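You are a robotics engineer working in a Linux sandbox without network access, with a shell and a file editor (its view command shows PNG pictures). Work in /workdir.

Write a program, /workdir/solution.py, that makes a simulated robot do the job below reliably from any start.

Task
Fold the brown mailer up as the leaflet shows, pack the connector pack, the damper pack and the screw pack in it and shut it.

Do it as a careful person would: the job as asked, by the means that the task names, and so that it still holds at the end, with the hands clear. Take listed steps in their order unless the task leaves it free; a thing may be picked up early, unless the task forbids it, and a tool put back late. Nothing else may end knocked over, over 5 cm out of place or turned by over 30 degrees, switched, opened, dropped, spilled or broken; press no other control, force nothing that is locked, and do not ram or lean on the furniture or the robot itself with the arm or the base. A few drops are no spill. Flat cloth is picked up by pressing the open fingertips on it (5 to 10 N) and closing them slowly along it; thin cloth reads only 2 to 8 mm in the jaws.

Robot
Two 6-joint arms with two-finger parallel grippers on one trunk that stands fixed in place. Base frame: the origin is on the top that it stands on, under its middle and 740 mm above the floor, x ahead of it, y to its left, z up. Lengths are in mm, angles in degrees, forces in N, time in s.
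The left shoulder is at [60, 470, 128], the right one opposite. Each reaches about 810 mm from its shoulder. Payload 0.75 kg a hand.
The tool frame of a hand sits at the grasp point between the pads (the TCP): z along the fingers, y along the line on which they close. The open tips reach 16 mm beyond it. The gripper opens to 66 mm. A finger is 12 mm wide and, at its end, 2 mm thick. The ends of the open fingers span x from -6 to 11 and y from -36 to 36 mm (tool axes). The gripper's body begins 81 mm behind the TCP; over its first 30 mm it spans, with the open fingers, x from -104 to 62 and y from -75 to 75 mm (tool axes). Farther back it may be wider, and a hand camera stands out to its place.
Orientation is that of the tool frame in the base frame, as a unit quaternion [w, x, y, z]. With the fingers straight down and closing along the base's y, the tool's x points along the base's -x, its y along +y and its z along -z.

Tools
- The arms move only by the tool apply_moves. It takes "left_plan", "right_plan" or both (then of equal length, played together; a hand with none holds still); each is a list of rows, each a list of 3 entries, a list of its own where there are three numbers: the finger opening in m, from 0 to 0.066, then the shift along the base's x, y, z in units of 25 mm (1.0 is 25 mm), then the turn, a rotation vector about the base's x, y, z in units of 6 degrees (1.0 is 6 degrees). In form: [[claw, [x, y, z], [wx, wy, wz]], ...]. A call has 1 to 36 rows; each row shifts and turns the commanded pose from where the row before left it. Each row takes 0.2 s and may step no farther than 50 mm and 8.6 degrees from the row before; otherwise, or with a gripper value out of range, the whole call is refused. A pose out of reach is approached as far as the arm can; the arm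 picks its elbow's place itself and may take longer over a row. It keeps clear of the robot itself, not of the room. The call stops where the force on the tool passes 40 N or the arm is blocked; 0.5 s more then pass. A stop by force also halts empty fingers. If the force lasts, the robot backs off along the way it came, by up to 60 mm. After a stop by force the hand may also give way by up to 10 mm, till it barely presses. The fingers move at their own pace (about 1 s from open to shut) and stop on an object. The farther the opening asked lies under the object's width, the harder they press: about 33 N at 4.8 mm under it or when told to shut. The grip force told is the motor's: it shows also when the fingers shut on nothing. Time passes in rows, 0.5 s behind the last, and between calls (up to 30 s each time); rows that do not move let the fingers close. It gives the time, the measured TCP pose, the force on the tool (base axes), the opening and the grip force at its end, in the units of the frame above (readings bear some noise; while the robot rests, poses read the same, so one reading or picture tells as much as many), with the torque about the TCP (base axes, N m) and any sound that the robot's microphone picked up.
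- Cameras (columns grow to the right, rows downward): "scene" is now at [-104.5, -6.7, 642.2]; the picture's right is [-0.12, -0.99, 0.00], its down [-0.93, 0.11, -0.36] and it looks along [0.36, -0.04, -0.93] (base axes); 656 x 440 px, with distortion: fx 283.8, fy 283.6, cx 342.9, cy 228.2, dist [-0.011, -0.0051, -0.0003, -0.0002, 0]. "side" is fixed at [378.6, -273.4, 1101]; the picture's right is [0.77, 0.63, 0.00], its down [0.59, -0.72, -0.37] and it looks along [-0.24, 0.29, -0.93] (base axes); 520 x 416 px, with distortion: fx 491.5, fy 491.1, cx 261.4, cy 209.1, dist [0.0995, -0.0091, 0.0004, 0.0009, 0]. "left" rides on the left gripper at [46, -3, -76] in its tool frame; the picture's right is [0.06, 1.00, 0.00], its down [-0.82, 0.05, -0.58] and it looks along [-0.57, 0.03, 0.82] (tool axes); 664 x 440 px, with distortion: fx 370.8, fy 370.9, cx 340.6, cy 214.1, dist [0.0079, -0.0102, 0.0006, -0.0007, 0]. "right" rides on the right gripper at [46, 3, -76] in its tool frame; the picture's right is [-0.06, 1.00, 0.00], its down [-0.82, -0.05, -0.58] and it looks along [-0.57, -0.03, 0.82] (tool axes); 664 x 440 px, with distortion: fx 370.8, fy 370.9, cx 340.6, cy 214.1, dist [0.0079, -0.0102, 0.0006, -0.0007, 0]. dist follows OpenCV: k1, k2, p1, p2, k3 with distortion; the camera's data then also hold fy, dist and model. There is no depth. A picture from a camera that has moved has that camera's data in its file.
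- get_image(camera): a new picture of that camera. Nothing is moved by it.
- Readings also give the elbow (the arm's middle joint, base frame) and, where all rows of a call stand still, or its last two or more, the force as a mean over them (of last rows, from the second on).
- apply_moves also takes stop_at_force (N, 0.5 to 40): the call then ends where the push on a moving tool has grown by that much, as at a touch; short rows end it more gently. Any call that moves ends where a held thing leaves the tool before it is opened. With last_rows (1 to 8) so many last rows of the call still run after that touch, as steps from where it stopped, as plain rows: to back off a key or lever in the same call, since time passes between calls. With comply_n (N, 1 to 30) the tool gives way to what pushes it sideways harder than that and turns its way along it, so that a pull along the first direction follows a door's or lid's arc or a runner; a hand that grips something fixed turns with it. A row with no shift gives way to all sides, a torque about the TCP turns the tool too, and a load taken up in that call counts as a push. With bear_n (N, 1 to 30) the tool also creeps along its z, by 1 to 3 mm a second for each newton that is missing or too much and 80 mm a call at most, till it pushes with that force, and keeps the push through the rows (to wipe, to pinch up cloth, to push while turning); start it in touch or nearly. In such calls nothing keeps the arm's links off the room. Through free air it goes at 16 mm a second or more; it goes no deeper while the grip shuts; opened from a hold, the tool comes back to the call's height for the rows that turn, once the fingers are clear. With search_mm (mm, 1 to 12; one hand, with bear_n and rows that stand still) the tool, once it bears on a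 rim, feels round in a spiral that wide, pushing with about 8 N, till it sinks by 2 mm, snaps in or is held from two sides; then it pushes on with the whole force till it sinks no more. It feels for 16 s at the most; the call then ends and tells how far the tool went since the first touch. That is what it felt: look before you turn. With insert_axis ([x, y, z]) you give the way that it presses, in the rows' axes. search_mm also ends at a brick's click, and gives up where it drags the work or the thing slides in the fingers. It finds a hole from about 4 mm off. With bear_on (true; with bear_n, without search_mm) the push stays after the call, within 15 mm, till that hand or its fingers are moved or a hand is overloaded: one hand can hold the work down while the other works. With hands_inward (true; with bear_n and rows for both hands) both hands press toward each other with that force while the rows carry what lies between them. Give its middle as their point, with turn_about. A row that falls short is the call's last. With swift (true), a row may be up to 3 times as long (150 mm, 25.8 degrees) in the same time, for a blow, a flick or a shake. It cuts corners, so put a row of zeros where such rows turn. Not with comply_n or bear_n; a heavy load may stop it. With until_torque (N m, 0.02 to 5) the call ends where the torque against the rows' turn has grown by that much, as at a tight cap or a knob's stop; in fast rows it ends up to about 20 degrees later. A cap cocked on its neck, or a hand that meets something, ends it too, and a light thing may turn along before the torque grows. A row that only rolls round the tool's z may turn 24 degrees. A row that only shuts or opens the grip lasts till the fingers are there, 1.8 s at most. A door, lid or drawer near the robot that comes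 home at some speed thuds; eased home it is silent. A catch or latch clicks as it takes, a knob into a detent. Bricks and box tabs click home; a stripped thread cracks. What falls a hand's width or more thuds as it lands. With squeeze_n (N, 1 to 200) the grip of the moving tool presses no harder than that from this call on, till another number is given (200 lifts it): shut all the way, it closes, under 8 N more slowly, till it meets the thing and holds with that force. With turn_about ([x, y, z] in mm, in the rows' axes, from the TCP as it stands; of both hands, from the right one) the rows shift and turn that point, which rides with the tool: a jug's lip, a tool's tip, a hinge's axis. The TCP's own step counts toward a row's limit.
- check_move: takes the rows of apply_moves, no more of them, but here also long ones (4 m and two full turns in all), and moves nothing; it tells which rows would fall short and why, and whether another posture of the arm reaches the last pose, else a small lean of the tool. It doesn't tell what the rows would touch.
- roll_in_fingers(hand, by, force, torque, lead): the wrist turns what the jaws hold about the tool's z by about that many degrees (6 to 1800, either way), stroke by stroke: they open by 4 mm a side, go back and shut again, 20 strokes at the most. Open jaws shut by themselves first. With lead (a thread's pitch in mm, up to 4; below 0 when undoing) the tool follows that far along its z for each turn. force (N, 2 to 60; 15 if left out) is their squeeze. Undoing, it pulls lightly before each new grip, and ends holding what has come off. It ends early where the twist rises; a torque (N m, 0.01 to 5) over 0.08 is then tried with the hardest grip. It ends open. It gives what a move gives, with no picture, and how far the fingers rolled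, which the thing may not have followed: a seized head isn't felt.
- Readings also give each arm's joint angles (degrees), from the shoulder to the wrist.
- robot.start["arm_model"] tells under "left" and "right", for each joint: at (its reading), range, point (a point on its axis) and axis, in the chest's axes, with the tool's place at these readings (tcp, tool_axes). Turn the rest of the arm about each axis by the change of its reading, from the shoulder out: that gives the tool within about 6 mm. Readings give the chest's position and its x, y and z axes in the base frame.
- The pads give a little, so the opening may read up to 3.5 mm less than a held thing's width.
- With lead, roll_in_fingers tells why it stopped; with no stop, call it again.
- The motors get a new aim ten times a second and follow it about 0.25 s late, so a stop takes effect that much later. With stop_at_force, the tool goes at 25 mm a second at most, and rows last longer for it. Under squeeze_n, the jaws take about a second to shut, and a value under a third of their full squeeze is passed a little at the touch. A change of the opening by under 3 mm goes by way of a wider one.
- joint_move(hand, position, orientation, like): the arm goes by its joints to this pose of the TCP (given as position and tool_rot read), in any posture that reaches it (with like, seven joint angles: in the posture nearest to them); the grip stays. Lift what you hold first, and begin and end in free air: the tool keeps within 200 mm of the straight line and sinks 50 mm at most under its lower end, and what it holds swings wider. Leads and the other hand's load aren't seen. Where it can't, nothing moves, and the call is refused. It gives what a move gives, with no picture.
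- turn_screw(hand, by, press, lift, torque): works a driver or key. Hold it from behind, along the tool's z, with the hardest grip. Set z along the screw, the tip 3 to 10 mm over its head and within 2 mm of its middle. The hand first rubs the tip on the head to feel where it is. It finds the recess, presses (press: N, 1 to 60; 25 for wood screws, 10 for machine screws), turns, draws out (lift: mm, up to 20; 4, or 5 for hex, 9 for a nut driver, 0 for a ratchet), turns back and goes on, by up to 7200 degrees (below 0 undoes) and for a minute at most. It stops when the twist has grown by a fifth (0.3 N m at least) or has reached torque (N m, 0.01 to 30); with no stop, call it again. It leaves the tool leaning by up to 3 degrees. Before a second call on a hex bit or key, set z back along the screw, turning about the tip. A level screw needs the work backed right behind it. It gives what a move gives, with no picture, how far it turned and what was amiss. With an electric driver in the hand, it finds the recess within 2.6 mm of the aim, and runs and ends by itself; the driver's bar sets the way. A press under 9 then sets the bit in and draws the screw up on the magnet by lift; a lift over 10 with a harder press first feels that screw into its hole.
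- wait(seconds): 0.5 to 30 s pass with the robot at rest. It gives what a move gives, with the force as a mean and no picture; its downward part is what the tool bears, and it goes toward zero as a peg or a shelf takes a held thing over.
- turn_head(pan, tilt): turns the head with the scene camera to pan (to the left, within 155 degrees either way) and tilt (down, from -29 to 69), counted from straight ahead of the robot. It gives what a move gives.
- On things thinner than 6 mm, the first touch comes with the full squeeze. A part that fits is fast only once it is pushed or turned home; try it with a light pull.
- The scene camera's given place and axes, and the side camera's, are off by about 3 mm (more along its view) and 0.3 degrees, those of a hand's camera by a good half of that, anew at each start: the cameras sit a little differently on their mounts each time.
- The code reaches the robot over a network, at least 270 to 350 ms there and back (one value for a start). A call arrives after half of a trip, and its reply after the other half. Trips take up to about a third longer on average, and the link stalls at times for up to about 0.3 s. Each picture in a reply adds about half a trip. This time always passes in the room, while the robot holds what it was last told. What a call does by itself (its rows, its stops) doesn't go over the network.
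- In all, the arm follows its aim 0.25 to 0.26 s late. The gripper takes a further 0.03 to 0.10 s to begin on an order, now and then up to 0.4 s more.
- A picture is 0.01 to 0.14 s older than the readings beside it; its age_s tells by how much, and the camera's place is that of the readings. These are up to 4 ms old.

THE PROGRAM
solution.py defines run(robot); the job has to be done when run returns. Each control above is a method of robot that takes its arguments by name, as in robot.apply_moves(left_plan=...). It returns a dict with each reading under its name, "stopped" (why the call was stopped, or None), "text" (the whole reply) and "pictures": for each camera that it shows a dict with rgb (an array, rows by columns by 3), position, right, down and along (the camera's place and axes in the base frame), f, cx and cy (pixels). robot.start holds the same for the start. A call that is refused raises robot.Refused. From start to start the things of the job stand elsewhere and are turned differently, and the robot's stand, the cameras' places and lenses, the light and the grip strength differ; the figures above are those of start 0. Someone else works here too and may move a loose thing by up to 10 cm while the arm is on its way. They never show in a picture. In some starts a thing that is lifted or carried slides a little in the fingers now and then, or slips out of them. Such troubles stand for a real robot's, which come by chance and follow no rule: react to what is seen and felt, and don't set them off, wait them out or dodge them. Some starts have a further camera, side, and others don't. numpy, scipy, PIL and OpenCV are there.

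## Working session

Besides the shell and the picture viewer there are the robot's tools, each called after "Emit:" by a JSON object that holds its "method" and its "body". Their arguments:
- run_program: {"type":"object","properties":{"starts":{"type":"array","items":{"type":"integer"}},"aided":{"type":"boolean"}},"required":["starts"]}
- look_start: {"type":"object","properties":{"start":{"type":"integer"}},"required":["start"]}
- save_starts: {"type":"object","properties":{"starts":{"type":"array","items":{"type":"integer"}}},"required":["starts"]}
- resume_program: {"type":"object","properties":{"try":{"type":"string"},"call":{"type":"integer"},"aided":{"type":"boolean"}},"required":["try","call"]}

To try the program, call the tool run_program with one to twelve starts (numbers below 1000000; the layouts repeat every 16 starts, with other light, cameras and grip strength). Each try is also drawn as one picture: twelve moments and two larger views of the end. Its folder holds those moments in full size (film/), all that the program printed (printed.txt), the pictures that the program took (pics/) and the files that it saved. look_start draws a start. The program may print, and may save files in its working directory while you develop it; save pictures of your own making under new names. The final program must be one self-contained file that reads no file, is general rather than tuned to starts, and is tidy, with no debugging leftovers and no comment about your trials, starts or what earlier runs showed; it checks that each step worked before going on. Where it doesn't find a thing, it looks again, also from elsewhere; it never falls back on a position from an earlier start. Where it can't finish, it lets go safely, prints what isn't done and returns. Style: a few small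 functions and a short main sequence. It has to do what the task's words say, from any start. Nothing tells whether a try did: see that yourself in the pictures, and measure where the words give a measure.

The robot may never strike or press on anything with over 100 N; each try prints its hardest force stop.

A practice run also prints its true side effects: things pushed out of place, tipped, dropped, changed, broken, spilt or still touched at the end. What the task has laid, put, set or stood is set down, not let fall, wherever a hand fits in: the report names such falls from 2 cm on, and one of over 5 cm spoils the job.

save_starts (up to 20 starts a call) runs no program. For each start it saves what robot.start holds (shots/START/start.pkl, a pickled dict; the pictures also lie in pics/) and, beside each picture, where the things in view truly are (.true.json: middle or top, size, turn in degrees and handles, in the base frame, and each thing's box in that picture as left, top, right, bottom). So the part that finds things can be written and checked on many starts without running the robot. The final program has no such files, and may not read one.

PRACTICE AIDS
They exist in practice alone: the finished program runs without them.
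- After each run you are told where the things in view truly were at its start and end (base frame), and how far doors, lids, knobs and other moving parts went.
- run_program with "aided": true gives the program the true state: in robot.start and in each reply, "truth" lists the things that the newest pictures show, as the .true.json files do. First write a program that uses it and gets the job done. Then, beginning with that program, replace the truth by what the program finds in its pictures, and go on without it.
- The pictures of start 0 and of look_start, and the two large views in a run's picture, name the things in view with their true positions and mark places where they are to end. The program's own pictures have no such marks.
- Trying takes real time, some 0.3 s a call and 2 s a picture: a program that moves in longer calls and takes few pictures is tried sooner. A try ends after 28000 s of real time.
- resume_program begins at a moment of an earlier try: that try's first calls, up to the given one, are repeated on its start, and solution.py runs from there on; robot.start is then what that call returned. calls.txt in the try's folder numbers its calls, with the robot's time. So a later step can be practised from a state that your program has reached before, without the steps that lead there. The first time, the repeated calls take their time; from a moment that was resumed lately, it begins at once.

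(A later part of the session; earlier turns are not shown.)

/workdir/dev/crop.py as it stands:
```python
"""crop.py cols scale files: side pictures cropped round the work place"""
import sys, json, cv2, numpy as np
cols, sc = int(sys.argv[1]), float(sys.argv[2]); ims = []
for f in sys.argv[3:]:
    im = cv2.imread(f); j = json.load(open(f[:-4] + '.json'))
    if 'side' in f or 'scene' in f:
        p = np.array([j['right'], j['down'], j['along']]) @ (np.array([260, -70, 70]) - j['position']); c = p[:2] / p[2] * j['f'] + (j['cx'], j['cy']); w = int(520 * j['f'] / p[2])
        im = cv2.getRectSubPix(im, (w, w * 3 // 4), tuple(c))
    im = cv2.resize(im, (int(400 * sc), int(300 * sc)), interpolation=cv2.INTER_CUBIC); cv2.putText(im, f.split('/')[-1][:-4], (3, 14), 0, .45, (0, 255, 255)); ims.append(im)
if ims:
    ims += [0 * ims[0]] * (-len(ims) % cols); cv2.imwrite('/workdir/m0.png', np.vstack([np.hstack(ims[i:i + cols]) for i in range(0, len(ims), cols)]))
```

```bash
cd /workdir/dev; cat steps.py; cat dbg.py
```

```text
TABLE = flat(0, 0, 0)
def front(box, angle): return box.hinged((59.2, 0, 1.5), (0, -1, 0), angle)
def rear(box, angle): return box.hinged((-59.2, 0, 1.5), (0, 1, 0), angle)
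def glide(box, goal, n=4): return [flat(*p) for p in np.linspace([*box.at[:2], box.yaw], [*goal.at[:2], goal.yaw], n + 1)[1:]]

def aside(h): return TABLE.hand((300, 260, 170), -75, 65, -30, side=h)

def survey(arms, eyes):
    arms.robot.turn_head(pan=0, tilt=63)
    arms.move({h: aside(h).opened(66) for h in NAME})
    scene = eyes.look()
    eyes.search(scene)
    eyes.fit([scene], [(eyes.mailer, 'place', vec(10, 10, 3))])
    views, over = [scene], flat(*eyes.box.at[:2], 0)
    for pose in (((40, 120, 160), -90, 25, -130), ((-30, 100, 110), -90, 55, -90), ((-30, 90, 130), -90, 90, -90),
                 ((0, 150, 120), -90, 90, 0), ((120, 100, 100), -135, 70, 0)):
        arms.move({h: over.hand(*pose, 66, h) for h in NAME}, rest=1)
        views += [eyes.look(h) for h in NAME]
    eyes.calibrate(views)
    eyes.edge = table_edge(scene)
    note_fit(eyes, views, (), {}); log(eyes.edge, arms.offsets)  # DBG

def tow_to_edge(arms, eyes):
    for _ in range(4):
        box = eyes.box
        way = (eyes.edge + 4, -190) - box.world((59, -30, 0))[:2]
        if abs(way[0]) < 12 and abs(way[1]) < 45:
            return
        pin = TABLE.hand(box.world((25, 10 + box.yaw, 3)), 70, 80, 0)
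        arms.move({R: [pin.shifted(z=70), pin.shifted(z=10), pin.shifted(z=-6)], L: aside(L)})
        stroke = way * (1.05 + 14 / np.linalg.norm(way))
        parts = int(np.linalg.norm(stroke) / 45) + 1
        for _ in range(parts):
            arms.press(R, 8)
            arms.move({R: arms.goal[R].shifted(*stroke / parts)}, step=8)
        here = Frame(arms.pose(R).at, pin.rot)
        arms.move({R: [here, here.shifted(z=30), aside(R)]})
        eyes.mailer['place'] += (*way, 0)
        eyes.locate()
    raise Trouble('tow')

def raise_front_wall(arms, eyes):
    box, goal = eyes.locate(), flat(eyes.edge - 46, -90, 90)
    def grip(box, angle, gap=0): return front(box, angle).hand((92, -30, 1.5), 180, 0, -90, gap)
    ready = grip(box, 32, 66)
    out = ready.shifted(*box.rot.apply((40, 0, 0)))
    arms.move({R: [out.shifted(z=90), out]})
    arms.settle(R)
    arms.move({R: ready}, step=15)
    snap(arms, 'ready', az=-100, el=10, dist=450)
    arms.move({R: ready.opened(0)}, rest=2)
    arms.move({R: grip(box, 60)})
    snap(arms, 'up', az=-100)
    arms.move({R: [grip(b, a) for b, a in zip(glide(box, goal), (70, 80, 90, 90))]})
    for a in (105, 120, 135, 142, 148):
        arms.move({R: grip(goal, a)})
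    snap(arms, 'over')
    arms.move({R: [grip(goal, a) for a in (130, 110, 80)]})
    arms.move({R: [grip(goal, 80, 20), grip(goal, 80, 20).back(60), goal.hand((-60, -30, 130), 0, 60, 0)]})

def raise_back_wall(arms, eyes):
    box = eyes.locate()
    hold, steep = box.hand((18, -25, 4), 180, 60, -90), box.hand((5, -25, 20), 180, 72, -90)
    def push(angle, r, y=-25, swing=0, off=2): return box.hand(rear(flat(0, 0, 0), angle).world((-59.2 - r, y, -off)), swing, np.interp(angle, [0, 30, 70, 110, 165], [30, 15, 15, 22, 38]))
    under = push(0, 222, -66, 20, 20)
    arms.move({L: [steep.shifted(z=80), steep, hold.shifted(z=15)], R: [under.shifted(y=-25, z=110), under.shifted(y=-25), under]})
    arms.settle(L, R, within=3)
    arms.move({L: hold.shifted(z=-16)}, step=10)
    arms.press(L, 16)
    arms.move({R: [push(a, r, y, s) for a, r, y, s in ((8, 220, -66, 20), (20, 215, -60, 15), (35, 205, -50, 10), (50, 190, -40, 5), (65, 170, -25, 0), (75, 120, -25, 0), (75, 50, -25, 0))]}, step=25)
    snap(arms, 'behind')
    for a in (100, 120, 135, 145, 152, 160, 168):
        arms.move({R: push(a, 50)}, step=10)
    snap(arms, 'over')
    arms.move({R: [push(a, 52, off=6) for a in (150, 125, 100, 75)]}, step=20)
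    arms.move({L: [hold.shifted(z=5), hold.back(20).shifted(z=20), hold.back(70).shifted(z=30)], R: [push(70, 70, off=70), push(70, 70, -200, 40, 70)]})

def carry(arms, eyes, h, goal):
    """The hand that grips the mailer slides it to the goal."""
    grip = eyes.box.relative(arms.goal[h])
    arms.move({h: [arms.goal[h].shifted(z=4)] + [b.carry(grip).shifted(z=4) for b in glide(eyes.box, goal)] + [goal.carry(grip)]})
    eyes.mailer['place'] = vec(*goal.at[:2], goal.yaw)

def take_front_wall(arms, eyes):
    box = eyes.locate('front', 'back', 'lid')
    def grip(angle, gap=0): return front(box, angle).hand((90, 62, 1.5), 195, 0, -90, gap)
    ready = grip(eyes.mailer['front'], 40)
    arms.move({L: ready.back(55)})
    arms.settle(L)
    arms.move({L: [ready, ready.opened(0), ready.opened(0), grip(88)]}, step=20)
    carry(arms, eyes, L, flat(eyes.edge - 66, -50, 25))
    arms.press(L, 10)
    snap(arms, 'turned', el=40)

def fold_ear(arms, box, h, end):
    def push(angle, off=7, z=20):
        p = (end * (59.2 - 42 * sin(angle) + off * cos(angle)), 95 + 42 * cos(angle) + off * sin(angle) / 3, z)
        return box.hand(p, -90 + end * np.interp(angle, [-20, 45, 120, 160], [-35, 0, 0, 12]), 38, -90, side=h)
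    arms.move({h: [push(-20, 22).back(70), push(-20, 22)]})
    arms.settle(h, within=3)
    arms.move({h: [push(a) for a in range(-10, 100, 20)]}, step=10)
    arms.move({h: [push(a) for a in (110, 130, 150, 165)]}, step=10)
    snap(arms, 'ear', az=-20, el=50, dist=500)
    arms.move({h: [push(a) for a in (140, 115, 90)] + [push(90).back(100)]}, step=20)

def roll_side(arms, box, h):
    def pose(y, z, pitch, gap):
        """The upper fingertip at (y, z)."""
        return box.hand((8, y + gap / 2 * sin(pitch), z - gap / 2 * cos(pitch)), -90, pitch, -90, gap, h)
    def lift(a): return pose(98.2 + 105 * cos(a) + 3 * sin(a), 1.5 + 105 * sin(a) - 3 * cos(a), 10 + a / 4, 0)
    def roll(b):
        y, z = 98.2 - 6.8 * sin(b / 2) - 35 * sin(b) + 2 * cos(b), 64.7 + 6.8 * cos(b / 2) + 35 * cos(b) + 2 * sin(b)
        pitch = np.interp(b, [0, 90, 180], [35, 66, 90])
        return pose(y, z, pitch, 48 if b < 90 else (101 - y) / sin(pitch))
    arms.move({h: [pose(265, 50, 20, 0), pose(255, -25, 10, 0), pose(205, -25, 10, 0)]})
    arms.move({h: [lift(a) for a in range(0, 91, 15)]}, step=15)
    snap(arms, 'up', az=box.yaw, el=10, dist=500)
    for b in ((20, 45), (70, 90), (110,), (130,), (150,), (165, 180)):
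        arms.move({h: [roll(x) for x in b]}, step=8)
        if b[-1] in (90, 130): snap(arms, 'roll', az=box.yaw, el=10, dist=500)
    arms.move({h: arms.goal[h].opened(0)}, rest=3)
    snap(arms, 'shut', az=box.yaw, el=30, dist=500)

def ears(h):
    def step(arms, eyes):
        box = eyes.locate('back', 'lid')
        for end in (-1, 1): fold_ear(arms, box, h, end)
    return step
def side(h): return lambda arms, eyes: roll_side(arms, eyes.locate('back', 'lid', ('back ear', h), ('front ear', h), hands=(h,)), h)

STEPS = [survey, tow_to_edge, raise_front_wall, raise_back_wall, take_front_wall, ears(R), side(R)]
import pickle
np.set_printoptions(precision=1, suppress=True, linewidth=200)
_log = open('log.txt', 'w')
def log(*a): print(*a, file=_log, flush=True)
TT = {}
def tr(r):
    for t in r.get('truth', []):
        n = t['name'].replace('brown mailer ', '').replace('left', 'R').replace('right', 'L')
        TT[''.join(w[0] for w in n.split()) if ' ' in n else n] = t
def true_box(): m = TT['bm']; return flat(m['centre'][0], m['centre'][1], (m['yaw'] - 90 + 65) % 180 - 65)
_shown = {}
def state(full=False):
    if 'bm' not in TT: return ''
    m = TT['bm']; now = {n: round(t['now']) for n, t in sorted(TT.items()) if 'now' in t}; now['box'] = '%.0f,%.0f,%.0f/%.0f/%.0f' % (*m['centre'], true_box().yaw, m['tilt'])
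    new = {n: v for n, v in now.items() if (v != _shown.get(n) or full if n == 'box' else abs(v - (0 if full else _shown.get(n, 0))) > 1)}
    _shown.update(new); return ' '.join('%s=%s' % x for x in new.items())
HIST = []
def note_joints(h, q, seen={}):
    HIST.append(('row', h, q))
    if (q[4] < 14 or q[4] > 123 or abs(q[3]) > 165 or abs(q[5]) > 165 or q[1] > 67 or q[2] > 168 or q[2] < 30): _low[h] = q
_low = {}
def note(s, hands):
    tr(s.now); HIST.extend(('end', h, joints(h, s.reading(h)), s.force(h)) for h in hands)
    if _low: log('   !! joints', _low); _low.clear()
    extra = [l for l in s.now['text'].split('\n') if not l.startswith(('clock', 'left_', 'right_', 'chest', 'head', 'left joints', 'right joints'))]
    if extra: log('   !!', ' | '.join(extra)[:300])
    if FRESH and not hasattr(s.robot, 'snap'): tr(s.robot.get_image(camera=FRESH))
    B = true_box() if 'bm' in TT else flat(0, 0, 0); f = lambda v: '(%d %d %d)' % tuple(np.round(v))
    log('%.0f' % s.now['clock'], *['%s%s e%s r%.0f F%s g%.0f' % (NAME[h][0], f(B.local(s.pose(h).at)), f(B.rot.inv().apply(s.pose(h).at - s.goal[h].at)), np.degrees((s.pose(h).rot * s.goal[h].rot.inv()).magnitude()), f(B.rot.inv().apply(s.force(h))), s.pose(h).gap) for h in hands], '|', state())
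def snap(arms, label='', **kw):
    if hasattr(arms.robot, 'snap'): arms.robot.snap(label, **kw)
    elif SNAP: tr(arms.robot.get_image(camera=SNAP)); log('  #', label, state())
SNAP = 'side'; FRESH = None
def draw(eyes, view, scale=1, crop=None):
    im = cv2.resize(view.rgb[..., ::-1].astype('uint8'), None, fx=scale, fy=scale, interpolation=cv2.INTER_AREA if scale < 1 else cv2.INTER_CUBIC)
    for n, f in folded(eyes.box, eyes.mailer).items():
        cv2.polylines(im, [np.int32(((view.pixels(f.world([(*p, 1.5) for p in PANELS[n][3]])) + .5) * scale - .5) * 8)], True, (0, 255, 0), 1, cv2.LINE_AA, 3)
    if crop:
        c = view.pixels(eyes.box.world((-20, 0, 40))) * scale; im = cv2.getRectSubPix(im, crop, tuple(map(float, c)))
    return im
SHORT = {'fw': 'front', 'bw': 'back', 'lid': 'lid', 'tf': 'tuck'}
for _h, _c in ((L, 'L'), (R, 'R')): SHORT.update({_c + k: (v, _h) for k, v in dict(fe='front ear', be='back ear', ow='outer', wt='top', iw='inner', lw='wing').items()})
def true_angles(): return {SHORT[n]: t['now'] for n, t in TT.items() if n in SHORT}
class Counted:
    def __init__(s, robot, n): s._r, s.n, s.start, s.Refused = robot, n, robot.start, robot.Refused
    def __getattr__(s, k):
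        if k.startswith('_') or k == 'snap': raise AttributeError(k)
        def call(**kw): s.n += 1; r = getattr(s._r, k)(**kw); tr(r); return r
        return call
def run_steps(robot, a, b, saved):
    import base64, traceback, copy
    if saved:
        A, E, n, T = pickle.loads(base64.b64decode(saved)); TT.update(T); arms = Arms.__new__(Arms); arms.__dict__ = unpack(A); arms.robot = Counted(robot, n); eyes = Eyes(arms); eyes.__dict__.update(unpack(E))
    else: arms = Arms(Counted(robot, 0)); eyes = Eyes(arms); tr(robot.start)
    try:
        for i in range(a, min(b + 1, len(STEPS))):
            log('==', i, getattr(STEPS[i], '__name__', ''), 'call', arms.robot.n, state(True)); STEPS[i](arms, eyes)
            A = {k: v for k, v in arms.__dict__.items() if k != 'robot'}; A['now'] = {k: v for k, v in arms.now.items() if k not in ('pictures', 'truth')}
            pickle.dump((pack_up(A), pack_up({k: v for k, v in eyes.__dict__.items() if k not in ('arms', 'views')}), arms.robot.n, TT), open('st%d.pkl' % (i + 1), 'wb'))
    except Trouble as e: log('TROUBLE', e); snap(arms)
    except Exception: log(traceback.format_exc()[-900:])
    pickle.dump(HIST, open('hist.pkl', 'wb')); log('== end call', arms.robot.n, state(True))
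def pack_up(o): return {k: pack_up(v) for k, v in o.items()} if isinstance(o, dict) else ('F', o.at, o.rot.as_quat(), o.gap) if isinstance(o, Frame) else o
def unpack(o): return {k: unpack(v) for k, v in o.items()} if isinstance(o, dict) else Frame(o[1], Rot.from_quat(o[2]), o[3]) if isinstance(o, tuple) and len(o) == 4 and isinstance(o[0], str) else o
_seen = []
def note_fit(eyes, views, creases, before):
    T = true_angles(); B = true_box() if 'bm' in TT else eyes.box; back = {v: k for k, v in SHORT.items()}
    log('  see %d' % len(_seen), eyes.mailer['place'], 'err', eyes.mailer['place'] - (*B.at[:2], B.yaw), *['%s %.0f(%.0f)' % (back[c], eyes.mailer[c], T.get(c, np.nan)) for c in creases], 'q', *['%.2f' % v.agreement(folded(eyes.box, eyes.mailer)) for v in views])
    pickle.dump(dict(views=[(v.picture, v.hand, pack_up(v.reading)) for v in views], offsets=eyes.arms.offsets, mounts=eyes.mounts, before=before, after=dict(eyes.mailer), creases=creases, true=dict(T, place=vec(*B.at[:2], B.yaw)), hands={h: pack_up(eyes.arms.pose(h)) for h in NAME}, TT=TT), open('see%02d.pkl' % len(_seen), 'wb')); _seen.append(0)
CHEAT = True
```

```bash
cd /workdir/dev; cat vis.py; cat loc.py real.py show.sh
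```

```text
def blank():
    """The mailer's panels, name: (parent, point on the crease, its axis, clockwise outline), as they lie flat."""
    def both(half): return half + [(x, -y) for x, y in half[::-1]]
    panels = {'base': (None, None, None, both([(-59.2, 98.2), (59.2, 98.2)])),
              'front': ('base', (59.2, 0), (0, -1), both([(59.2, 95), (121.5, 95)])),
              'back': ('base', (-59.2, 0), (0, 1), both([(-122, 95), (-59.2, 95)])),
              'lid': ('back', (-122, 0), (0, 1), both([(-235, 87), (-122, 87)])),
              'tuck': ('lid', (-235, 0), (0, 1), both([(-291, 62), (-285, 75), (-272, 81), (-235, 81)]))}
    ear = [(61.1, 95), (61.1, 149), (104, 149), (118, 124), (119, 95)]
    for h in NAME:
        for name, parent, y, outline in (
                ('front ear', 'front', 95, ear), ('back ear', 'back', 95, [(-x, y) for x, y in ear[::-1]]),
                ('outer', 'base', 98.2, [(-60, 98.2), (-60, 161.4), (60, 161.4), (60, 98.2)]),
                ('top', ('outer', h), 161.4, [(-56, 161.4), (-56, 168.2), (56, 168.2), (56, 161.4)]),
                ('inner', ('top', h), 168.2, [(-56, 168.2), (-53, 229.5), (53, 229.5), (56, 168.2)]),
                ('wing', 'lid', 87, [(-229, 87), (-210, 140), (-172, 140), (-152, 130), (-135, 113), (-126, 97), (-125, 87)])):
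            panels[name, h] = (parent, (0, h * y), (h, 0), [(x, h * y) for x, y in outline[::h]])
    return panels


PANELS = blank()


def folded(box, angles):
    """For each panel, the frame that takes it from the flat blank to where it is at these crease angles."""
    frames = {'base': box}
    for name, (parent, point, axis, _) in PANELS.items():
        if parent:
            frames[name] = frames[parent].hinged((*point, 1.5), (*axis, 0), angles[name]) if name in angles else frames[parent]
    return frames


def rim(outline):
    """Points along an outline, and the outward normals there."""
    points, normals = [], []
    for a, b in zip(outline, outline[1:] + outline[:1]):
        side = vec(*b, 0) - (*a, 0)
        n = max(1, int(np.linalg.norm(side) / 5))
        points += [(*a, 1.5) + side * (i + .5) / n for i in range(n)]
        normals += [vec(-side[1], side[0], 0) / np.linalg.norm(side)] * n
    return np.array(points), np.array(normals)


RIMS = {name: rim(panel[3]) for name, panel in PANELS.items()}


def sample(image, px):
    found = cv2.remap(image, np.float32(px).reshape(len(px), -1, 2), None, cv2.INTER_LINEAR, borderMode=cv2.BORDER_REPLICATE)
    return found.reshape(px.shape[:-1] + image.shape[2:])


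class View:
    """A picture with its camera."""

    def __init__(self, picture, hand=None, reading=None):
        self.hand, self.reading = hand, reading
        self.picture = picture  # DBG
        self.told = self.camera = Frame(vec(*picture['position']), Rot.from_matrix(np.transpose([picture[k] for k in ('right', 'down', 'along')])))
        self.focal, self.middle = vec(picture['f'], picture.get('fy', picture['f'])), vec(picture['cx'], picture['cy'])
        self.dist = picture.get('dist', [0] * 5)
        self.rgb = cv2.GaussianBlur(np.float32(picture['rgb']), (0, 0), .8)
        self.warmth = (self.rgb[..., 0] - self.rgb[..., 2]) / (self.rgb.sum(2) + 30)
        bright = self.rgb.max(2)
        dark = cv2.morphologyEx(np.uint8((bright < .42 * np.percentile(bright, 90)) & (abs(self.warmth) < .1)), cv2.MORPH_OPEN, np.ones((5, 5)))
        self.dark = np.float32(cv2.dilate(dark, np.ones((9, 9))))

    def pixels(self, points):
        p = (points - self.camera.at) @ self.camera.rot.as_matrix()
        x, y = np.moveaxis(p[..., :2] / np.maximum(p[..., 2:], 5), -1, 0)
        k1, k2, p1, p2, k3 = self.dist
        r = np.minimum(x * x + y * y, 2.5)
        k = 1 + k1 * r + k2 * r ** 2 + k3 * r ** 3 + 2 * p1 * y + 2 * p2 * x
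        return np.stack([x * k + p2 * r, y * k + p1 * r], -1) * self.focal + self.middle

    def shows(self, px):
        """Which of these pixels are in the picture and not on one of the robot's dark limbs."""
        return np.all((px > 2) & (px < vec(*self.dark.shape[::-1]) - 3), -1) & (sample(self.dark, px) < .1)

    def silhouette(self, frames):
        mask = np.zeros_like(self.dark)
        for name, frame in frames.items():
            corners = frame.world([(*p, z) for p in PANELS[name][3] for z in (0, 3)])
            cv2.fillConvexPoly(mask, cv2.convexHull(np.int32(self.pixels(corners).round())), 1)
        return mask

    def contour(self, frames, reach):
        """Per panel: its points on the model's silhouette, their pixels, the outward direction and reach (mm) in pixels."""
        mask = self.silhouette(frames)
        for name, frame in frames.items():
            points, normals = RIMS[name]
            eye = frame.local(self.camera.at) - points
            points = points - np.outer(np.sign(eye[:, 2] * (eye * normals).sum(1)), (0, 0, 1.5))
            px = self.pixels(frame.world(points))
            out = (self.pixels(frame.world(points + np.cross(normals, (0, 0, 1)))) - px) @ [[0, -1], [1, 0]] * np.sign(eye[:, 2:])
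            out /= np.linalg.norm(out, axis=1, keepdims=True) + 1e-9
            span = np.clip(reach * self.focal[0] / np.linalg.norm(eye, axis=1, keepdims=True), 2, 60)
            good = (sample(mask, px + 3 * out) + sample(mask, px + (span + 2) * out) < .1) & self.shows(px)
            if good.any():
                yield name, points[good], px[good], out[good], span[good]

    def step(self, px, out):
        """How much warmer the colour is on the inner side of these pixels than on the outer."""
        return sample(self.warmth, px - out) - sample(self.warmth, px + out)

    def matches(self, frames, reach):
        """Pairs the model's silhouette with the card's edge near it."""
        for name, points, px, out, span in self.contour(frames, reach):
            probes = px + np.multiply.outer(np.linspace(-1, 1, 41), out * span)
            drop = self.step(probes, 1.5 * out)
            edge = probes[drop.argmax(0), np.arange(len(px))]
            good = (drop.max(0) > .045) & self.shows(edge)
            if good.any():
                yield self, name, points[good], edge[good], (out / span)[good]

    def agreement(self, frames):
        """The share of the model's silhouette that lies on an edge of the card."""
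        steps = [self.step(px, 2 * out) for _, _, px, out, _ in self.contour(frames, 2)]
        return np.mean(np.concatenate(steps + [np.zeros(10)]) > .045)


class Eyes:
    """Keeps a model of the mailer, and of the errors of joints and cameras, fitted to pictures."""

    def __init__(self, arms):
        self.arms = arms
        self.mounts = {h: np.zeros(6) for h in (L, R, None)}
        self.mailer = {'place': vec(180, -40, 0)}

    @property
    def box(self): return flat(*self.mailer['place'])

    def look(self, h=None):
        name = NAME.get(h, 'scene')
        return self.aim(View(self.arms.robot.get_image(camera=name)['pictures'][name], h, h and self.arms.reading(h)))

    def aim(self, view):
        h, camera = view.hand, view.told
        if h:
            camera = with_offsets(h, view.reading, self.arms.offsets[h]).carry(view.reading.relative(camera))
        view.camera = camera.carry(Frame(self.mounts[h][:3], Rot.from_rotvec(self.mounts[h][3:], degrees=True)))
        return view

    def fit(self, views, free, reaches=(16, 12, 8, 6, 4, 3, 2, 2)):
        """Adjusts free, a list of (dict, key, spread), to the pictures."""
        starts = [np.copy(store[key]) for store, key, _ in free]
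        x = np.zeros(sum(s.size for s in starts))

        def adopt(x):
            for (store, key, spread), start, part in zip(free, starts, np.split(x, np.cumsum([s.size for s in starts]))):
                store[key] = start + spread * part.reshape(start.shape)
            for view in views:
                self.aim(view)
            return folded(self.box, self.mailer)

        def misses(x):
            frames = adopt(x)
            return 4 * np.concatenate([((view.pixels(frames[name].world(points)) - edge) * out).sum(1)
                                       for view, name, points, edge, out in pairs])
        for reach in reaches:
            frames = adopt(x)
            pairs = [pair for view in views for pair in view.matches(frames, reach)]
            if not pairs:
                break
            miss = misses(x)
            slopes = np.array([misses(x + .01 * unit) - miss for unit in np.eye(len(x))]) / .01
            change = np.zeros_like(x)
            for _ in range(8):
                weighted = slopes * .3 / (1 + (miss + change @ slopes) ** 2)
                change = -np.linalg.solve(weighted @ slopes.T + np.eye(len(x)), weighted @ miss + x)
            x = x + change
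        adopt(x)

    def calibrate(self, views):
        free = [(self.mailer, 'place', vec(8, 8, 2)), (self.mounts, None, vec(3, 3, 5, .3, .3, .3))]
        for h in NAME:
            free += [(self.arms.offsets, h, vec(1, 1, 1, 3, 3, 3)), (self.mounts, h, vec(2, 2, 3, .2, .2, .2))]
        self.fit(views, free, (25, 20, 14, 10, 6, 4, 2, 1.5, 1.5))

    def search(self, view, far=160, turn=60):
        """Puts the model where its silhouette suits the picture best, within far mm and turn degrees."""
        shifts = np.arange(-far, far + 1, 8)
        grid = np.array([(x, y, 0) for x in shifts for y in shifts])
        best = []
        for yaw in np.arange(-turn, turn + 1, 4):
            place = self.mailer['place'] + (0, 0, yaw)
            frames = folded(flat(*place), self.mailer)
            steps = [view.step(view.pixels(frames[name].world(points[::3]) + grid[:, None]), 4 * out[::3])
                     for name, points, _, out, _ in view.contour(frames, 8)]
            score = np.clip(np.hstack(steps), -.15, .15).mean(1)
            best.append((score.max(), *place + grid[score.argmax()]))
        self.mailer['place'] = vec(*max(best)[1:])

    def locate(self, *creases, hands=()):
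        """Measures where the mailer is and how far these creases are bent."""
        views = [self.look(h) for h in (None, *hands)]
        before = dict(self.mailer)  # DBG
        if CHEAT: self.mailer.update(true_angles(), place=vec(*true_box().at[:2], true_box().yaw))  # DBG
        free = [(self.mailer, 'place', vec(10, 10, 3))] + [(self.mailer, c, 15) for c in creases]
        self.fit(views, free)
        if views[0].agreement(folded(self.box, self.mailer)) < .7:
            self.search(views[0])
            self.fit(views, free)
        note_fit(self, views, creases, before)  # DBG
        return self.box


def table_edge(view):
    """The x at which the table's colour ends."""
    xs = np.arange(220, 520)
    profile = np.percentile(sample(view.warmth, view.pixels(vec(*[[(x, y, 0) for y in range(-350, 200, 5)] for x in xs]))), 15, axis=1)
    return xs[4 + np.argmax(profile[8:] - profile[:-8])]
"""loc.py first last [key=value...]: run steps locally; the state before each step is cached"""
import sys, os, pickle, copy, traceback; os.chdir('/workdir/dev'); sys.path.insert(0, '.')
from sim import Sim
exec(''.join(open(n + '.py').read() for n in ('lib', 'dbg', 'vis', 'steps')))
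log = print
class Eyes(Eyes):
    edge = 335
    def locate(s, *a, **k): B = true_box(); s.mailer = dict(true_angles(), place=vec(*B.at[:2], B.yaw)); return B
a, b = int(sys.argv[1]), int(sys.argv[2]); kw = eval('dict(%s)' % ','.join(sys.argv[3:])); cols = kw.pop('cols', 3)
if a <= 1 or kw: sim = Sim(**kw); arms = Arms(sim)
else: arms = pickle.load(open('/tmp/st%d.pkl' % a, 'rb')); sim = arms.robot; sim.film = []
tr(arms.now); eyes = Eyes(arms); eyes.locate()
try:
    for i in range(max(a, 1), min(b + 1, len(STEPS))):
        print('==', i, getattr(STEPS[i], '__name__', ''), state(True)); STEPS[i](arms, eyes); pickle.dump(arms, open('/tmp/st%d.pkl' % (i + 1), 'wb'))
except Trouble as e: print('TROUBLE', e); sim.snap('trouble'); sim.snap('trouble', az=-100, el=50)
print('== end', state(True))
if sim.film: sim.save('/workdir/m0.png', cols)
"""real.py first last [run folder with st<first>.pkl] [K=V ...]"""
import sys, base64, pickle, glob
a, b = int(sys.argv[1]), int(sys.argv[2]); rest = sys.argv[3:]; saved = ''
if a:
    d = glob.glob('/workdir/runs/%s*' % rest.pop(0))[0]; raw = open('%s/st%d.pkl' % (d, a), 'rb').read(); saved = base64.b64encode(raw).decode(); print('resume', d.split('/')[-1], 'call', pickle.loads(raw)[2])
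src = ''.join(open('/workdir/dev/%s.py' % n).read() for n in ('lib', 'dbg', 'vis', 'steps'))
open('/workdir/solution.py', 'w').write(src + '\n' + '\n'.join(rest) + '\ndef run(robot): run_steps(robot, %d, %d, %r)\n' % (a, b, saved))
#!/bin/bash
# show.sh [cols] [scale] [pattern]
cd /workdir; D=$(ls -dt runs/* | head -1); echo $D; cat $D/log.txt | cut -c1-220; python3 dev/crop.py ${1:-4} ${2:-0.9} $(ls $D/pics/*.png | grep -v /000_ | grep -E "${3:-side}")
```

```bash
cd /workdir/dev; cat sim.py; cat /tmp/sag.py
```

```text
"""Own rough model of the robot and the mailer, for planning."""
import numpy as np, mujoco, cv2, time
from scipy.spatial.transform import Rotation as Rot
from scipy.spatial import ConvexHull
np.set_printoptions(precision=1, suppress=True, linewidth=200)
A = lambda *v: np.array(v, float)
S = lambda v: ' '.join('%.6g' % x for x in np.ravel(v))
def rect(x0, x1, y0, y1): return [(x0, y0), (x1, y0), (x1, y1), (x0, y1)]
def panels():
    P = {'base': (None, (0, 0), None, 0, rect(-59.2, 59.2, -98.2, 98.2)),
         'front wall': ('base', (59.2, 0), (0, -1, 0), 190, rect(59.2, 121.5, -95, 95)),
         'back wall': ('base', (-59.2, 0), (0, 1, 0), 190, rect(-122, -59.2, -95, 95)),
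         'lid': ('back wall', (-122, 0), (0, 1, 0), 174, rect(-235, -122, -87, 87)),
         'tuck flap': ('lid', (-235, 0), (0, 1, 0), 162, [(-235, -81), (-235, 81), (-272, 81), (-285, 75), (-291, 62), (-291, -62), (-285, -75), (-272, -81)])}
    for n, s in (('left', -1), ('right', 1)):
        M = lambda pts: [(x, y * s) for x, y in pts]
        ear = [(61.1, 97), (119, 97), (118, 124), (104, 149), (61.1, 149)]
        P[n + ' front ear'] = ('front wall', (90, 95 * s), (s, 0, 0), 58, M(ear))
        P[n + ' back ear'] = ('back wall', (-90, 95 * s), (s, 0, 0), 58, M([(-x, y) for x, y in ear]))
        P[n + ' outer wall'] = ('base', (0, 98.2 * s), (s, 0, 0), 118, M(rect(-60, 60, 98.2, 161.4)))
        P[n + ' wall top'] = (n + ' outer wall', (0, 161.4 * s), (s, 0, 0), 112, M(rect(-56, 56, 161.4, 168.2)))
        P[n + ' inner wall'] = (n + ' wall top', (0, 168.2 * s), (s, 0, 0), 112, M([(-56, 168.2), (56, 168.2), (53, 228.5), (-53, 228.5)]))
        P[n + ' lid wing'] = ('lid', (-180, 87 * s), (s, 0, 0), 104, M([(-125, 87), (-126, 97), (-135, 113), (-172, 140), (-210, 140), (-229, 87)]))
    return P
def boxv(x0, x1, y0, y1, z0, z1): return np.array([(x, y, z) for x in (x0, x1) for y in (y0, y1) for z in (z0, z1)], float)
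FINGER = np.array([(x, y, 16) for x in (-2, 10) for y in (0, 1.8)] + [(x, y, 0) for x in (-6, 13) for y in (0.2, 7)] + [(x, y, -39) for x in (-20, 27) for y in (4, 25)] + [(x, y, z) for x in (-24, 30) for y in (6, 26) for z in (-49, -78)], float)
HAND = {'rail': boxv(-20, 26, -75, 75, -105, -78), 'lump': boxv(-104, -20, -26, 26, -135, -82), 'cam': boxv(26, 62, -20, 20, -104, -72), 'motor': boxv(-25, 25, -35, 35, -205, -105)}
PACKS = {'screw pack': ((60, 40, 20), (.85, .7, .1)), 'connector pack': ((70, 52, 32), (.1, .4, .15)), 'damper pack': ((90, 28, 22), (.1, .2, .5))}
def ik(h, p, R, q0=None):
    w = p - R.apply([0, 0, 199.7]) - A(60, 470 if h == 'left' else -470, 128)
    az = np.arctan2(w[1], w[0]); r = np.hypot(w[0], w[1]); d = np.linalg.norm(w)
    if d > 605: return None, 'far'
    up = np.arctan2(r, w[2]) - np.arccos((305.9**2 + d * d - 300**2) / (2 * 305.9 * d))
    el = np.pi - np.arccos((305.9**2 + 300**2 - d * d) / (2 * 305.9 * 300))
    a, b, c = (Rot.from_euler('ZY', [az, up + el]).inv() * R).as_euler('ZYZ')
    wr = lambda x: (x + np.pi) % (2 * np.pi) - np.pi
    o = np.arctan2(60, 300); best = None
    for v in (A(a, b, c), A(wr(a + np.pi), -b, wr(c + np.pi))):
        if q0 is not None: v = q0[3:] + wr(v - q0[3:])
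        q = np.r_[az, up - o, el + o, v]
        if best is None or (q0 is not None and abs(q - q0).sum() < abs(best - q0).sum()): best = q
    D = np.degrees(best)
    bad = (D < A(-175, -104, 2, -175, -105, -175)) | (D > A(175, 70, 178, 175, 126, 175))
    return best, ('limit %s' % D if bad.any() else None)
class Refused(Exception): pass
class Sim:
    Refused = Refused
    def __init__(s, box=(165, -93, -15), board=(127, 284, 85), edge=335, angles={}, seed=0, err=0., mu=.6, plast=.48, out=print):
        s.rng = np.random.default_rng(seed); s.out = out; s.plast = plast
        s.shapes = {}; assets = []
        def geom(name, v, rgb, extra='', box=False):
            v = np.asarray(v, float); s.shapes[name] = (v, rgb)
            if box: return '<geom name="%s" type="box" pos="%s" size="%s" %s/>' % (name, S((v.min(0) + v.max(0)) / 2000), S(np.ptp(v, axis=0) / 2000), extra)
            assets.append('<mesh name="%s" vertex="%s"/>' % (name, S(v / 1000)))
            return '<geom name="%s" type="mesh" mesh="%s" %s/>' % (name, name, extra)
        s.P = P = panels()
        def panel(n):
            par, o, ax, L, pts = P[n]; v = np.array([(x - o[0], y - o[1], z) for x, y in pts for z in (-1.5, 1.5)])
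            isbox = len(pts) == 4 and 'inner' not in n
            g = geom(n, v, (.75, .55, .33), 'density="165" friction="%g .002 .0001"' % mu, isbox) + ''.join(panel(c) for c in P if P[c][0] == n)
            if par is None: return '<body name="base" pos="%s" euler="0 0 %g"><freejoint/>%s</body>' % (S(A(box[0], box[1], 1.5) / 1000), np.radians(box[2]), g)
            return '<body name="%s" pos="%s"><joint name="%s" axis="%s" armature="2e-5" damping="%g" frictionloss="%g" solreffriction=".004 1" solimpfriction=".999 .9999 .001"/>%s</body>' % (n, S(A(o[0] - P[par][1][0], o[1] - P[par][1][1], 0) / 1000), n, S(ax), L * 1e-4, L * 1e-4, g)
        W = panel('base') + geom('table', boxv(-450, edge, -640, 640, -25, 0), (.3, .42, .52), 'friction=".5"', True)
        ring = lambda r, z, c=(0, 0): [(c[0] + r * np.cos(a), c[1] + r * np.sin(a), z) for a in np.arange(8) * np.pi / 4]
        W += geom('foot', ring(42, 5) + ring(42, 50), (.3, .3, .3)) + geom('pole', ring(20, 50) + ring(20, 560, (-95, 0)), (.35, .35, .42))
        W += '<body name="parts board" pos="%s" euler="0 0 %g"><freejoint/>%s</body>' % (S(A(board[0], board[1], 6) / 1000), np.radians(board[2]), geom('parts board', boxv(-70, 70, -120, 120, -6, 6), (.7, .5, .28), 'mass=".25"', True))
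        for i, (n, (sz, col)) in enumerate(PACKS.items()):
            a = np.radians(board[2]); c = A(board[0] + (i - 1) * 79 * np.sin(a), board[1] - (i - 1) * 79 * np.cos(a), 12 + sz[2] / 2); e = A(*sz) / 2
            W += '<body name="%s" pos="%s" euler="0 0 %g"><freejoint/>%s</body>' % (n, S(c / 1000), a, geom(n, boxv(-e[0], e[0], -e[1], e[1], -e[2], e[2]), col, 'mass=".05"', True))
        act = ''; dark = (.16, .16, .16); eq = ''
        for h, y in (('left', 470), ('right', -470)):
            W += geom(h + ' plate', ring(100, 0, (60, y)) + ring(100, 20, (60, y)), dark)
            ct = 'contype="%d" conaffinity="%d" mass=".15" friction="1 .005 .0001"' % ((2, 5) if h == 'left' else (4, 3))
            J = lambda i, ax, d, ar, f: '<joint name="%s%d" axis="%s" damping="%g" armature="%g" frictionloss="%g"/>' % (h, i, ax, d, ar, f)
            B = lambda n, p: '<body name="%s %s" pos="%s" gravcomp="1">' % (h, n, p)
            G = lambda n, v, box=True, e='': geom(h + ' ' + n, v, dark, ct + e, box)
            W += B('b1', S([.06, y / 1000, .128])) + J(0, '0 0 1', 5.76, .1, .3) + J(1, '0 1 0', 20, .395, 2) + G('upper', boxv(-20, 20, -45, 45, 0, 320))
            W += B('b2', '.06 0 .3') + J(2, '0 1 0', 18.5, .383, 1.15) + J(3, '0 0 1', 4, .14, .25) + G('fore', boxv(-20, 20, -28, 28, 0, 290))
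            W += B('b3', '0 0 .3') + J(4, '0 1 0', 4, .02, .25) + J(5, '0 0 1', .9, .01, .1) + '<inertial pos="0 0 .1" mass=".1" diaginertia="1e-4 1e-4 1e-4"/>' + B('tool', '0 0 .1997')
            W += ''.join(G(n, v) for n, v in HAND.items())
            for k, sg in enumerate((1, -1)):
                W += B('f%d' % k, '0 0 0') + '<joint name="%sf%d" type="slide" axis="0 %d 0" armature=".25" damping="60"/>' % (h, k, sg) + G('finger%d' % k, FINGER * A(1, sg, 1), False, ' condim="4"') + '</body>'
            W += '</body>' * 4
            eq += '<joint joint1="%sf0" joint2="%sf1" solref=".004 1"/>' % (h, h)
            act += ''.join('<position joint="%s%d" kp="%g"/>' % (h, i, k) for i, k in enumerate((55, 265, 227, 50, 50, 10.4))) + '<position joint="%sf0" kp="27500" forcerange="-66 66"/>' % h
        xml = '<mujoco><compiler angle="radian"/><option timestep=".002" cone="elliptic" impratio="10" integrator="implicitfast"/><default><geom solref=".005 1" solimp=".97 .995 .001"/></default><asset>%s</asset><worldbody>%s</worldbody><equality>%s</equality><actuator>%s</actuator></mujoco>' % (''.join(assets), W, eq, act)
        s.m = m = mujoco.MjModel.from_xml_string(xml); s.d = d = mujoco.MjData(m)
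        s.names = [n for n in P if n != 'base']
        s.cj = np.array([m.joint(n).id for n in s.names]); s.cq = m.jnt_qposadr[s.cj]
        s.My = np.array([P[n][3] * 7e-4 for n in s.names]); s.rest = np.zeros(len(s.cj)); s.el = np.full(len(s.cj), 8.); s.locked = set()
        for n, a in angles.items():
            i = s.names.index(n); d.qpos[s.cq[i]] = np.radians(a); s.rest[i] = a * .87; s.el[i] = 8 + abs(s.rest[i]) * (1 / plast - 1)
        s.H = {}
        for k, (h, p) in enumerate((('left', A(315, 483, 230)), ('right', A(395, -469, 203)))):
            R = Rot.from_euler('y', 180, degrees=True); q = ik(h, p, R)[0]; a = m.joint(h + '0').qposadr[0]
            bias = np.radians(s.rng.normal(size=6) * A(.25, .25, .3, 1, .8, 2)) * err
            d.qpos[a:a + 6] = q + bias; d.qpos[a + 6:a + 8] = .033; d.ctrl[7 * k:7 * k + 7] = np.r_[q + bias, .033]
            s.H[h] = dict(p=p, R=R, q=q, g=.066, a=a, v=m.joint(h + '0').dofadr[0], c=7 * k, bias=bias)
        s.faces = {}
        for n, (v, rgb) in s.shapes.items():
            hull = ConvexHull(v); F = []
            for e in np.unique(np.round(hull.equations, 4), axis=0):
                p = v[abs(v @ e[:3] + e[3]) < .12]; c = p.mean(0); u = p[0] - c; w = np.cross(e[:3], u)
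                F.append((p[np.argsort(np.arctan2((p - c) @ w, (p - c) @ u))], e[:3]))
            s.faces[n] = F
        s.film = []; s.hits = {}; s.sounds = []; s.head = (0, 63)
        s.run(.3); s.start = s.reply()
    def crease(s):
        th = np.degrees(s.d.qpos[s.cq]); x = th - s.rest
        flow = np.sign(x) * np.maximum(abs(x) - np.where(x * s.rest >= 0, 8 + abs(s.rest) * (1 / s.plast - 1), 8 + .25 * abs(s.rest)), 0) * s.plast
        s.rest += flow; s.el = np.maximum(s.el, 8 + abs(s.rest) * (1 / s.plast - 1))
        k = s.My / np.radians(s.el); ref = np.radians(s.rest)
        for side in ('left', 'right'):
            i = s.names.index(side + ' outer wall')
            if side not in s.locked and th[i + 1] + th[i + 2] > 160:
                b = s.d.body('base'); w = s.d.body(side + ' inner wall'); sg = 1 if side == 'right' else -1
                e = b.xmat.reshape(3, 3).T @ (w.xpos + w.xmat.reshape(3, 3) @ A(0, sg * .0628, 0) - b.xpos) * 1000
                if abs(e[1]) > 89.5 and e[2] < 2: s.locked.add(side); s.sounds.append('click')
            if side in s.locked: k[i:i + 3] = 2; ref[i:i + 3] = np.pi / 2
        s.m.jnt_stiffness[s.cj] = k; s.m.qpos_spring[s.cq] = ref
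    def run(s, T):
        m, d = s.m, s.d; f = np.zeros(6)
        for i in range(int(round(T / .02))):
            for H in s.H.values():
                c = H['c']; d.ctrl[c:c + 6] += (H['q'] + H['bias'] - d.ctrl[c:c + 6]) * .17
                d.ctrl[c + 6] += np.clip((H['g'] / 2 if H['g'] > 0 else -.0024) - d.ctrl[c + 6], -.0007, .0007)
            s.crease(); mujoco.mj_step(m, d, 10)
        for i in range(d.ncon):
            g = d.contact.geom[i]
            if max(m.geom_contype[g]) > 1 or any(m.geom(j).name in ('foot', 'pole') for j in g):
                mujoco.mj_contactForce(m, d, i, f); k = tuple(sorted((m.geom(j).name for j in g), key=lambda n: -m.geom(n).contype[0]))
                s.hits[k] = max(s.hits.get(k, 0), f[0])
    def read(s, h):
        H = s.H[h]; q = s.d.qpos[H['a']:H['a'] + 6] - H['bias']
        R1 = Rot.from_euler('ZY', q[:2]); R2 = Rot.from_euler('ZY', [q[0], q[1] + q[2]]); R = R2 * Rot.from_euler('ZYZ', q[3:])
        return A(60, 470 if h == 'left' else -470, 128) + R1.apply([60, 0, 300]) + R2.apply([0, 0, 300]) + R.apply([0, 0, 199.7]), R, q
    def force(s, h):
        H = s.H[h]; jp = np.zeros((3, s.m.nv)); jr = jp.copy(); mujoco.mj_jacBody(s.m, s.d, jp, jr, s.m.body(h + ' tool').id); v = slice(H['v'], H['v'] + 6)
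        tau = np.clip(s.d.qfrc_actuator[v], -s.m.dof_frictionloss[v], s.m.dof_frictionloss[v]) * A(2.5, .3, .3, .3, .3, .3); mujoco.mj_rnePostConstraint(s.m, s.d)
        F = sum(s.d.cfrc_ext[s.m.body(h + ' ' + n).id, 3:] for n in ('tool', 'f0', 'f1', 'b2'))
        return F - np.linalg.lstsq(np.vstack([jp[:, v], jr[:, v]]).T, tau, rcond=.02)[0][:3] + s.rng.normal(size=3) * .4
    def truth(s):
        T = []
        for n in ['base', 'parts board'] + list(PACKS):
            b = s.d.body(n); R = b.xmat.reshape(3, 3)
            T.append(dict(name='brown mailer' if n == 'base' else n, centre=list(np.round(b.xpos * 1000).tolist()), yaw=round(np.degrees(np.arctan2(R[1, 0], R[0, 0]))) + 90. * (n == 'base'), tilt=round(np.degrees(np.arccos(min(1, R[2, 2]))))))
        return T + [dict(name='brown mailer ' + n, now=round(float(np.degrees(a)), 1)) for n, a in zip(s.names, s.d.qpos[s.cq])]
    def reply(s, stopped=None, note=''):
        r = dict(clock=s.d.time, stopped=stopped, truth=s.truth(), pictures={})
        for h, H in s.H.items():
            p, R, q = s.read(h); r[h + '_position'] = p.tolist(); r[h + '_tool_rot'] = np.roll(R.as_quat(), 1).tolist(); r[h + '_wrist_force'] = s.force(h).tolist()
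            r[h + '_finger_gap'] = round(max(0, float(s.d.qpos[H['a'] + 6]) * 2000), 1); r[h + '_joint angles'] = np.insert(np.degrees(q) * (A(-1, 1, 1, -1, 1, -1) if h == 'left' else 1), 2, 0).tolist()
        bad = ['%s/%s %.1f' % (*k, v) for k, v in s.hits.items() if v > .05 and ('finger' not in k[0] or 'finger' in k[1] or k[1] not in s.P and k[1] not in PACKS)]
        r['text'] = '\n'.join(['clock'] + [x for x in (stopped, note, 'HIT ' + ', '.join(bad) if bad else '', 'sound: a click' if s.sounds else '') if x]); s.hits = {}; s.sounds = []
        return r
    def apply_moves(s, left_plan=None, right_plan=None, stop_at_force=None, squeeze_n=None, swift=False, bear_n=None):
        plans = {h: p for h, p in (('left', left_plan), ('right', right_plan)) if p}; s.run(.2); stopped = None; note = ''
        N = len(next(iter(plans.values()))); F0 = {h: s.force(h) for h in plans}; k = 3 if swift else 1
        if N > 36 or any(np.linalg.norm(r[1]) > 2.001 * k or np.linalg.norm(r[2]) * 6 > (24 if np.linalg.norm(r[1]) < .01 else 8.6 * k) for p in plans.values() for r in p): raise Refused('row')
        if squeeze_n:
            for h in plans: s.m.actuator_forcerange[s.H[h]['c'] + 6, 0] = -2 * min(squeeze_n, 33)
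        for i in range(N):
            st = {h: (s.H[h]['p'], s.H[h]['R']) for h in plans}
            n = max(2, int(np.ceil(max(np.linalg.norm(p[i][1]) for p in plans.values()) * 10))) if stop_at_force else 2
            for j in range(1, n + 1):
                slow = 1
                for h, p in plans.items():
                    if bear_n:
                        z = s.H[h]['R'].apply([0, 0, 1]); st[h] = (st[h][0] + z * np.clip((bear_n + 2 + s.force(h) @ z) * .2, -4, 1.6), st[h][1])
                    H = s.H[h]; P = st[h][0] + A(*p[i][1]) * 25 * j / n; R = Rot.from_rotvec(A(*p[i][2]) * 6 * j / n, degrees=True) * st[h][1]
                    q, why = ik(h, P, R, H['q'])
                    if why: note = '%s row %d out of reach: %s' % (h, i, why); break
                    slow = max(slow, abs(q - H['q']).max() / .2)
                    if slow > 3: s.hits[(h + ' wrist', 'flip')] = slow
                    H.update(p=P, R=R, q=q, g=p[i][0])
                s.run(.1 * slow)
                for h in plans:
                    F = s.force(h)
                    if np.linalg.norm(F) > 40 or stop_at_force and np.linalg.norm(plans[h][i][1]) > 0 and -(F - F0[h]) @ A(*plans[h][i][1]) / np.linalg.norm(plans[h][i][1]) > stop_at_force + 4:
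                        stopped = 'force on %s %s' % (h, F)
                        if np.linalg.norm(F) > 40: p, R, q = s.read(h); s.H[h].update(p=p, R=R, q=q)
                if stopped or note: break
            if stopped or note: break
        s.run(.5); r = s.reply(stopped, note); s.run(.16); return r
    def wait(s, seconds): s.run(seconds + .3); return s.reply()
    def turn_head(s, pan, tilt): s.head = pan, tilt; return s.reply()
    def get_image(s, camera): return dict(pictures={camera: None}, truth=s.truth())
    def render(s, pos, right, down, along, f, w, h):
        img = np.full((h, w, 3), 90, np.uint8); Z = np.zeros((h, w), np.float32); C = np.array([right, down, along]); light = A(.3, .45, .84)
        for n, F in s.faces.items():
            b = s.m.geom(n).bodyid[0]; R = s.d.xmat[b].reshape(3, 3); o = s.d.xpos[b] * 1000; rgb = A(*s.shapes[n][1])
            for p, nl in F:
                q = (p @ R.T + o - pos) @ C.T; nw = R @ nl; nc = C @ nw; k = q[0] @ nc
                if k >= -1e-6 or q[:, 2].max() < 20: continue
                if q[:, 2].min() < 20:
                    Q = []
                    for a, c in zip(q, np.roll(q, -1, 0)):
                        if a[2] >= 20: Q.append(a)
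                        if (a[2] >= 20) != (c[2] >= 20): Q.append(a + (c - a) * (20 - a[2]) / (c[2] - a[2]))
                    q = np.array(Q)
                uv = q[:, :2] / q[:, 2:] * f + (w / 2, h / 2); x0, y0 = np.clip(uv.min(0) - 1, 0, (w, h)).astype(int); x1, y1 = np.clip(uv.max(0) + 2, 0, (w, h)).astype(int)
                if x1 <= x0 or y1 <= y0: continue
                M = np.zeros((y1 - y0, x1 - x0), np.uint8); pp = np.round((uv - (x0, y0)) * 16).astype(np.int32); cv2.fillConvexPoly(M, pp, 1, 8, 4); cv2.polylines(M, [pp], True, 2, 1, 8, 4)
                iz = (nc[0] * (np.arange(x0, x1) - w / 2)[None] / f + nc[1] * (np.arange(y0, y1) - h / 2)[:, None] / f + nc[2]) / k; iz = np.minimum(iz, 1 / q[:, 2].min())
                ok = (M > 0) & (iz > Z[y0:y1, x0:x1]); Z[y0:y1, x0:x1][ok] = iz[ok]
                col = (rgb * (1.25 if n in s.P and nl[2] > .5 else 1) + .12 * (rgb[0] < .2)) * (.72 + .28 * nw @ light) * 255
                img[y0:y1, x0:x1][ok] = np.clip(col * np.where(M[ok] == 2, .6, 1)[:, None], 0, 255)
        return img
    def snap(s, label='', az=-20, el=25, dist=620, at=(0, 0, 55)):
        b = s.d.body('base'); c = b.xpos * 1000 + at; a, e = np.radians([az, el]); v = -A(np.cos(a) * np.cos(e), np.sin(a) * np.cos(e), np.sin(e)); r = np.cross(v, [0, 0, 1]); r /= np.linalg.norm(r)
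        im = s.render(c - v * dist, r, np.cross(v, r), v, 480, 400, 300); cv2.putText(im, '%s %.0fs' % (label, s.d.time), (3, 14), 0, .45, (255, 255, 0)); s.film.append(im)
    def save(s, path='m0.png', cols=3):
        F = s.film + [np.zeros_like(s.film[0])] * (-len(s.film) % cols)
        cv2.imwrite(path, np.vstack([np.hstack(F[i:i + cols]) for i in range(0, len(F), cols)])[:, :, ::-1])
exec(open('lib.py').read()+open('dbg.py').read()); import glob
np.set_printoptions(precision=2)
for f in sorted(glob.glob('../runs/019*/hist.pkl')):
  H=pickle.load(open(f,'rb'))
  for h in NAME:
    ev=[e for e in H if e[1]==h]; out=[]; res=[]
    Q=[];M=[]
    for a,b in zip(ev,ev[1:]):
        if b[0]=='end' and a[0]=='row': Q.append(a[2]);M.append(b[2])
    Q,M=np.array(Q),np.array(M)
    lev=lambda p:np.array([[(forward(h,q+u*.5).world(p)[2]-forward(h,q-u*.5).world(p)[2])*57.3/1000 for u in np.eye(6)] for q in Q])
    L1,L2,L3=lev((0,0,-216)),lev((0,0,-116)),lev((-100,0,-216))
    for j in range(6):
        best=None
        for w in np.arange(.05,1.6,.05):
            x=None;S=[]
            for a,b in zip(ev,ev[1:]):
                if a[0]=='row':
                    x=a[2][j] if x is None else np.clip(x,a[2][j]-w,a[2][j]+w)
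                    if b[0]=='end': S.append(x-a[2][j])
            y=M[:,j]-Q[:,j]-S; A=np.c_[L1[:,j],L2[:,j]-L1[:,j],L3[:,j]-L1[:,j],np.ones(len(y))]; c=np.linalg.lstsq(A,y,rcond=1e-4)[0]; r=(y-A@c).std()
            if best is None or r<best[0]: best=(r,w,c)
        print(f[8:19],h,j,'raw %.2f rms %.2f w %.2f'%(np.sqrt(((M-Q)[:,j]**2).mean()),*best[:2]),best[2])
```

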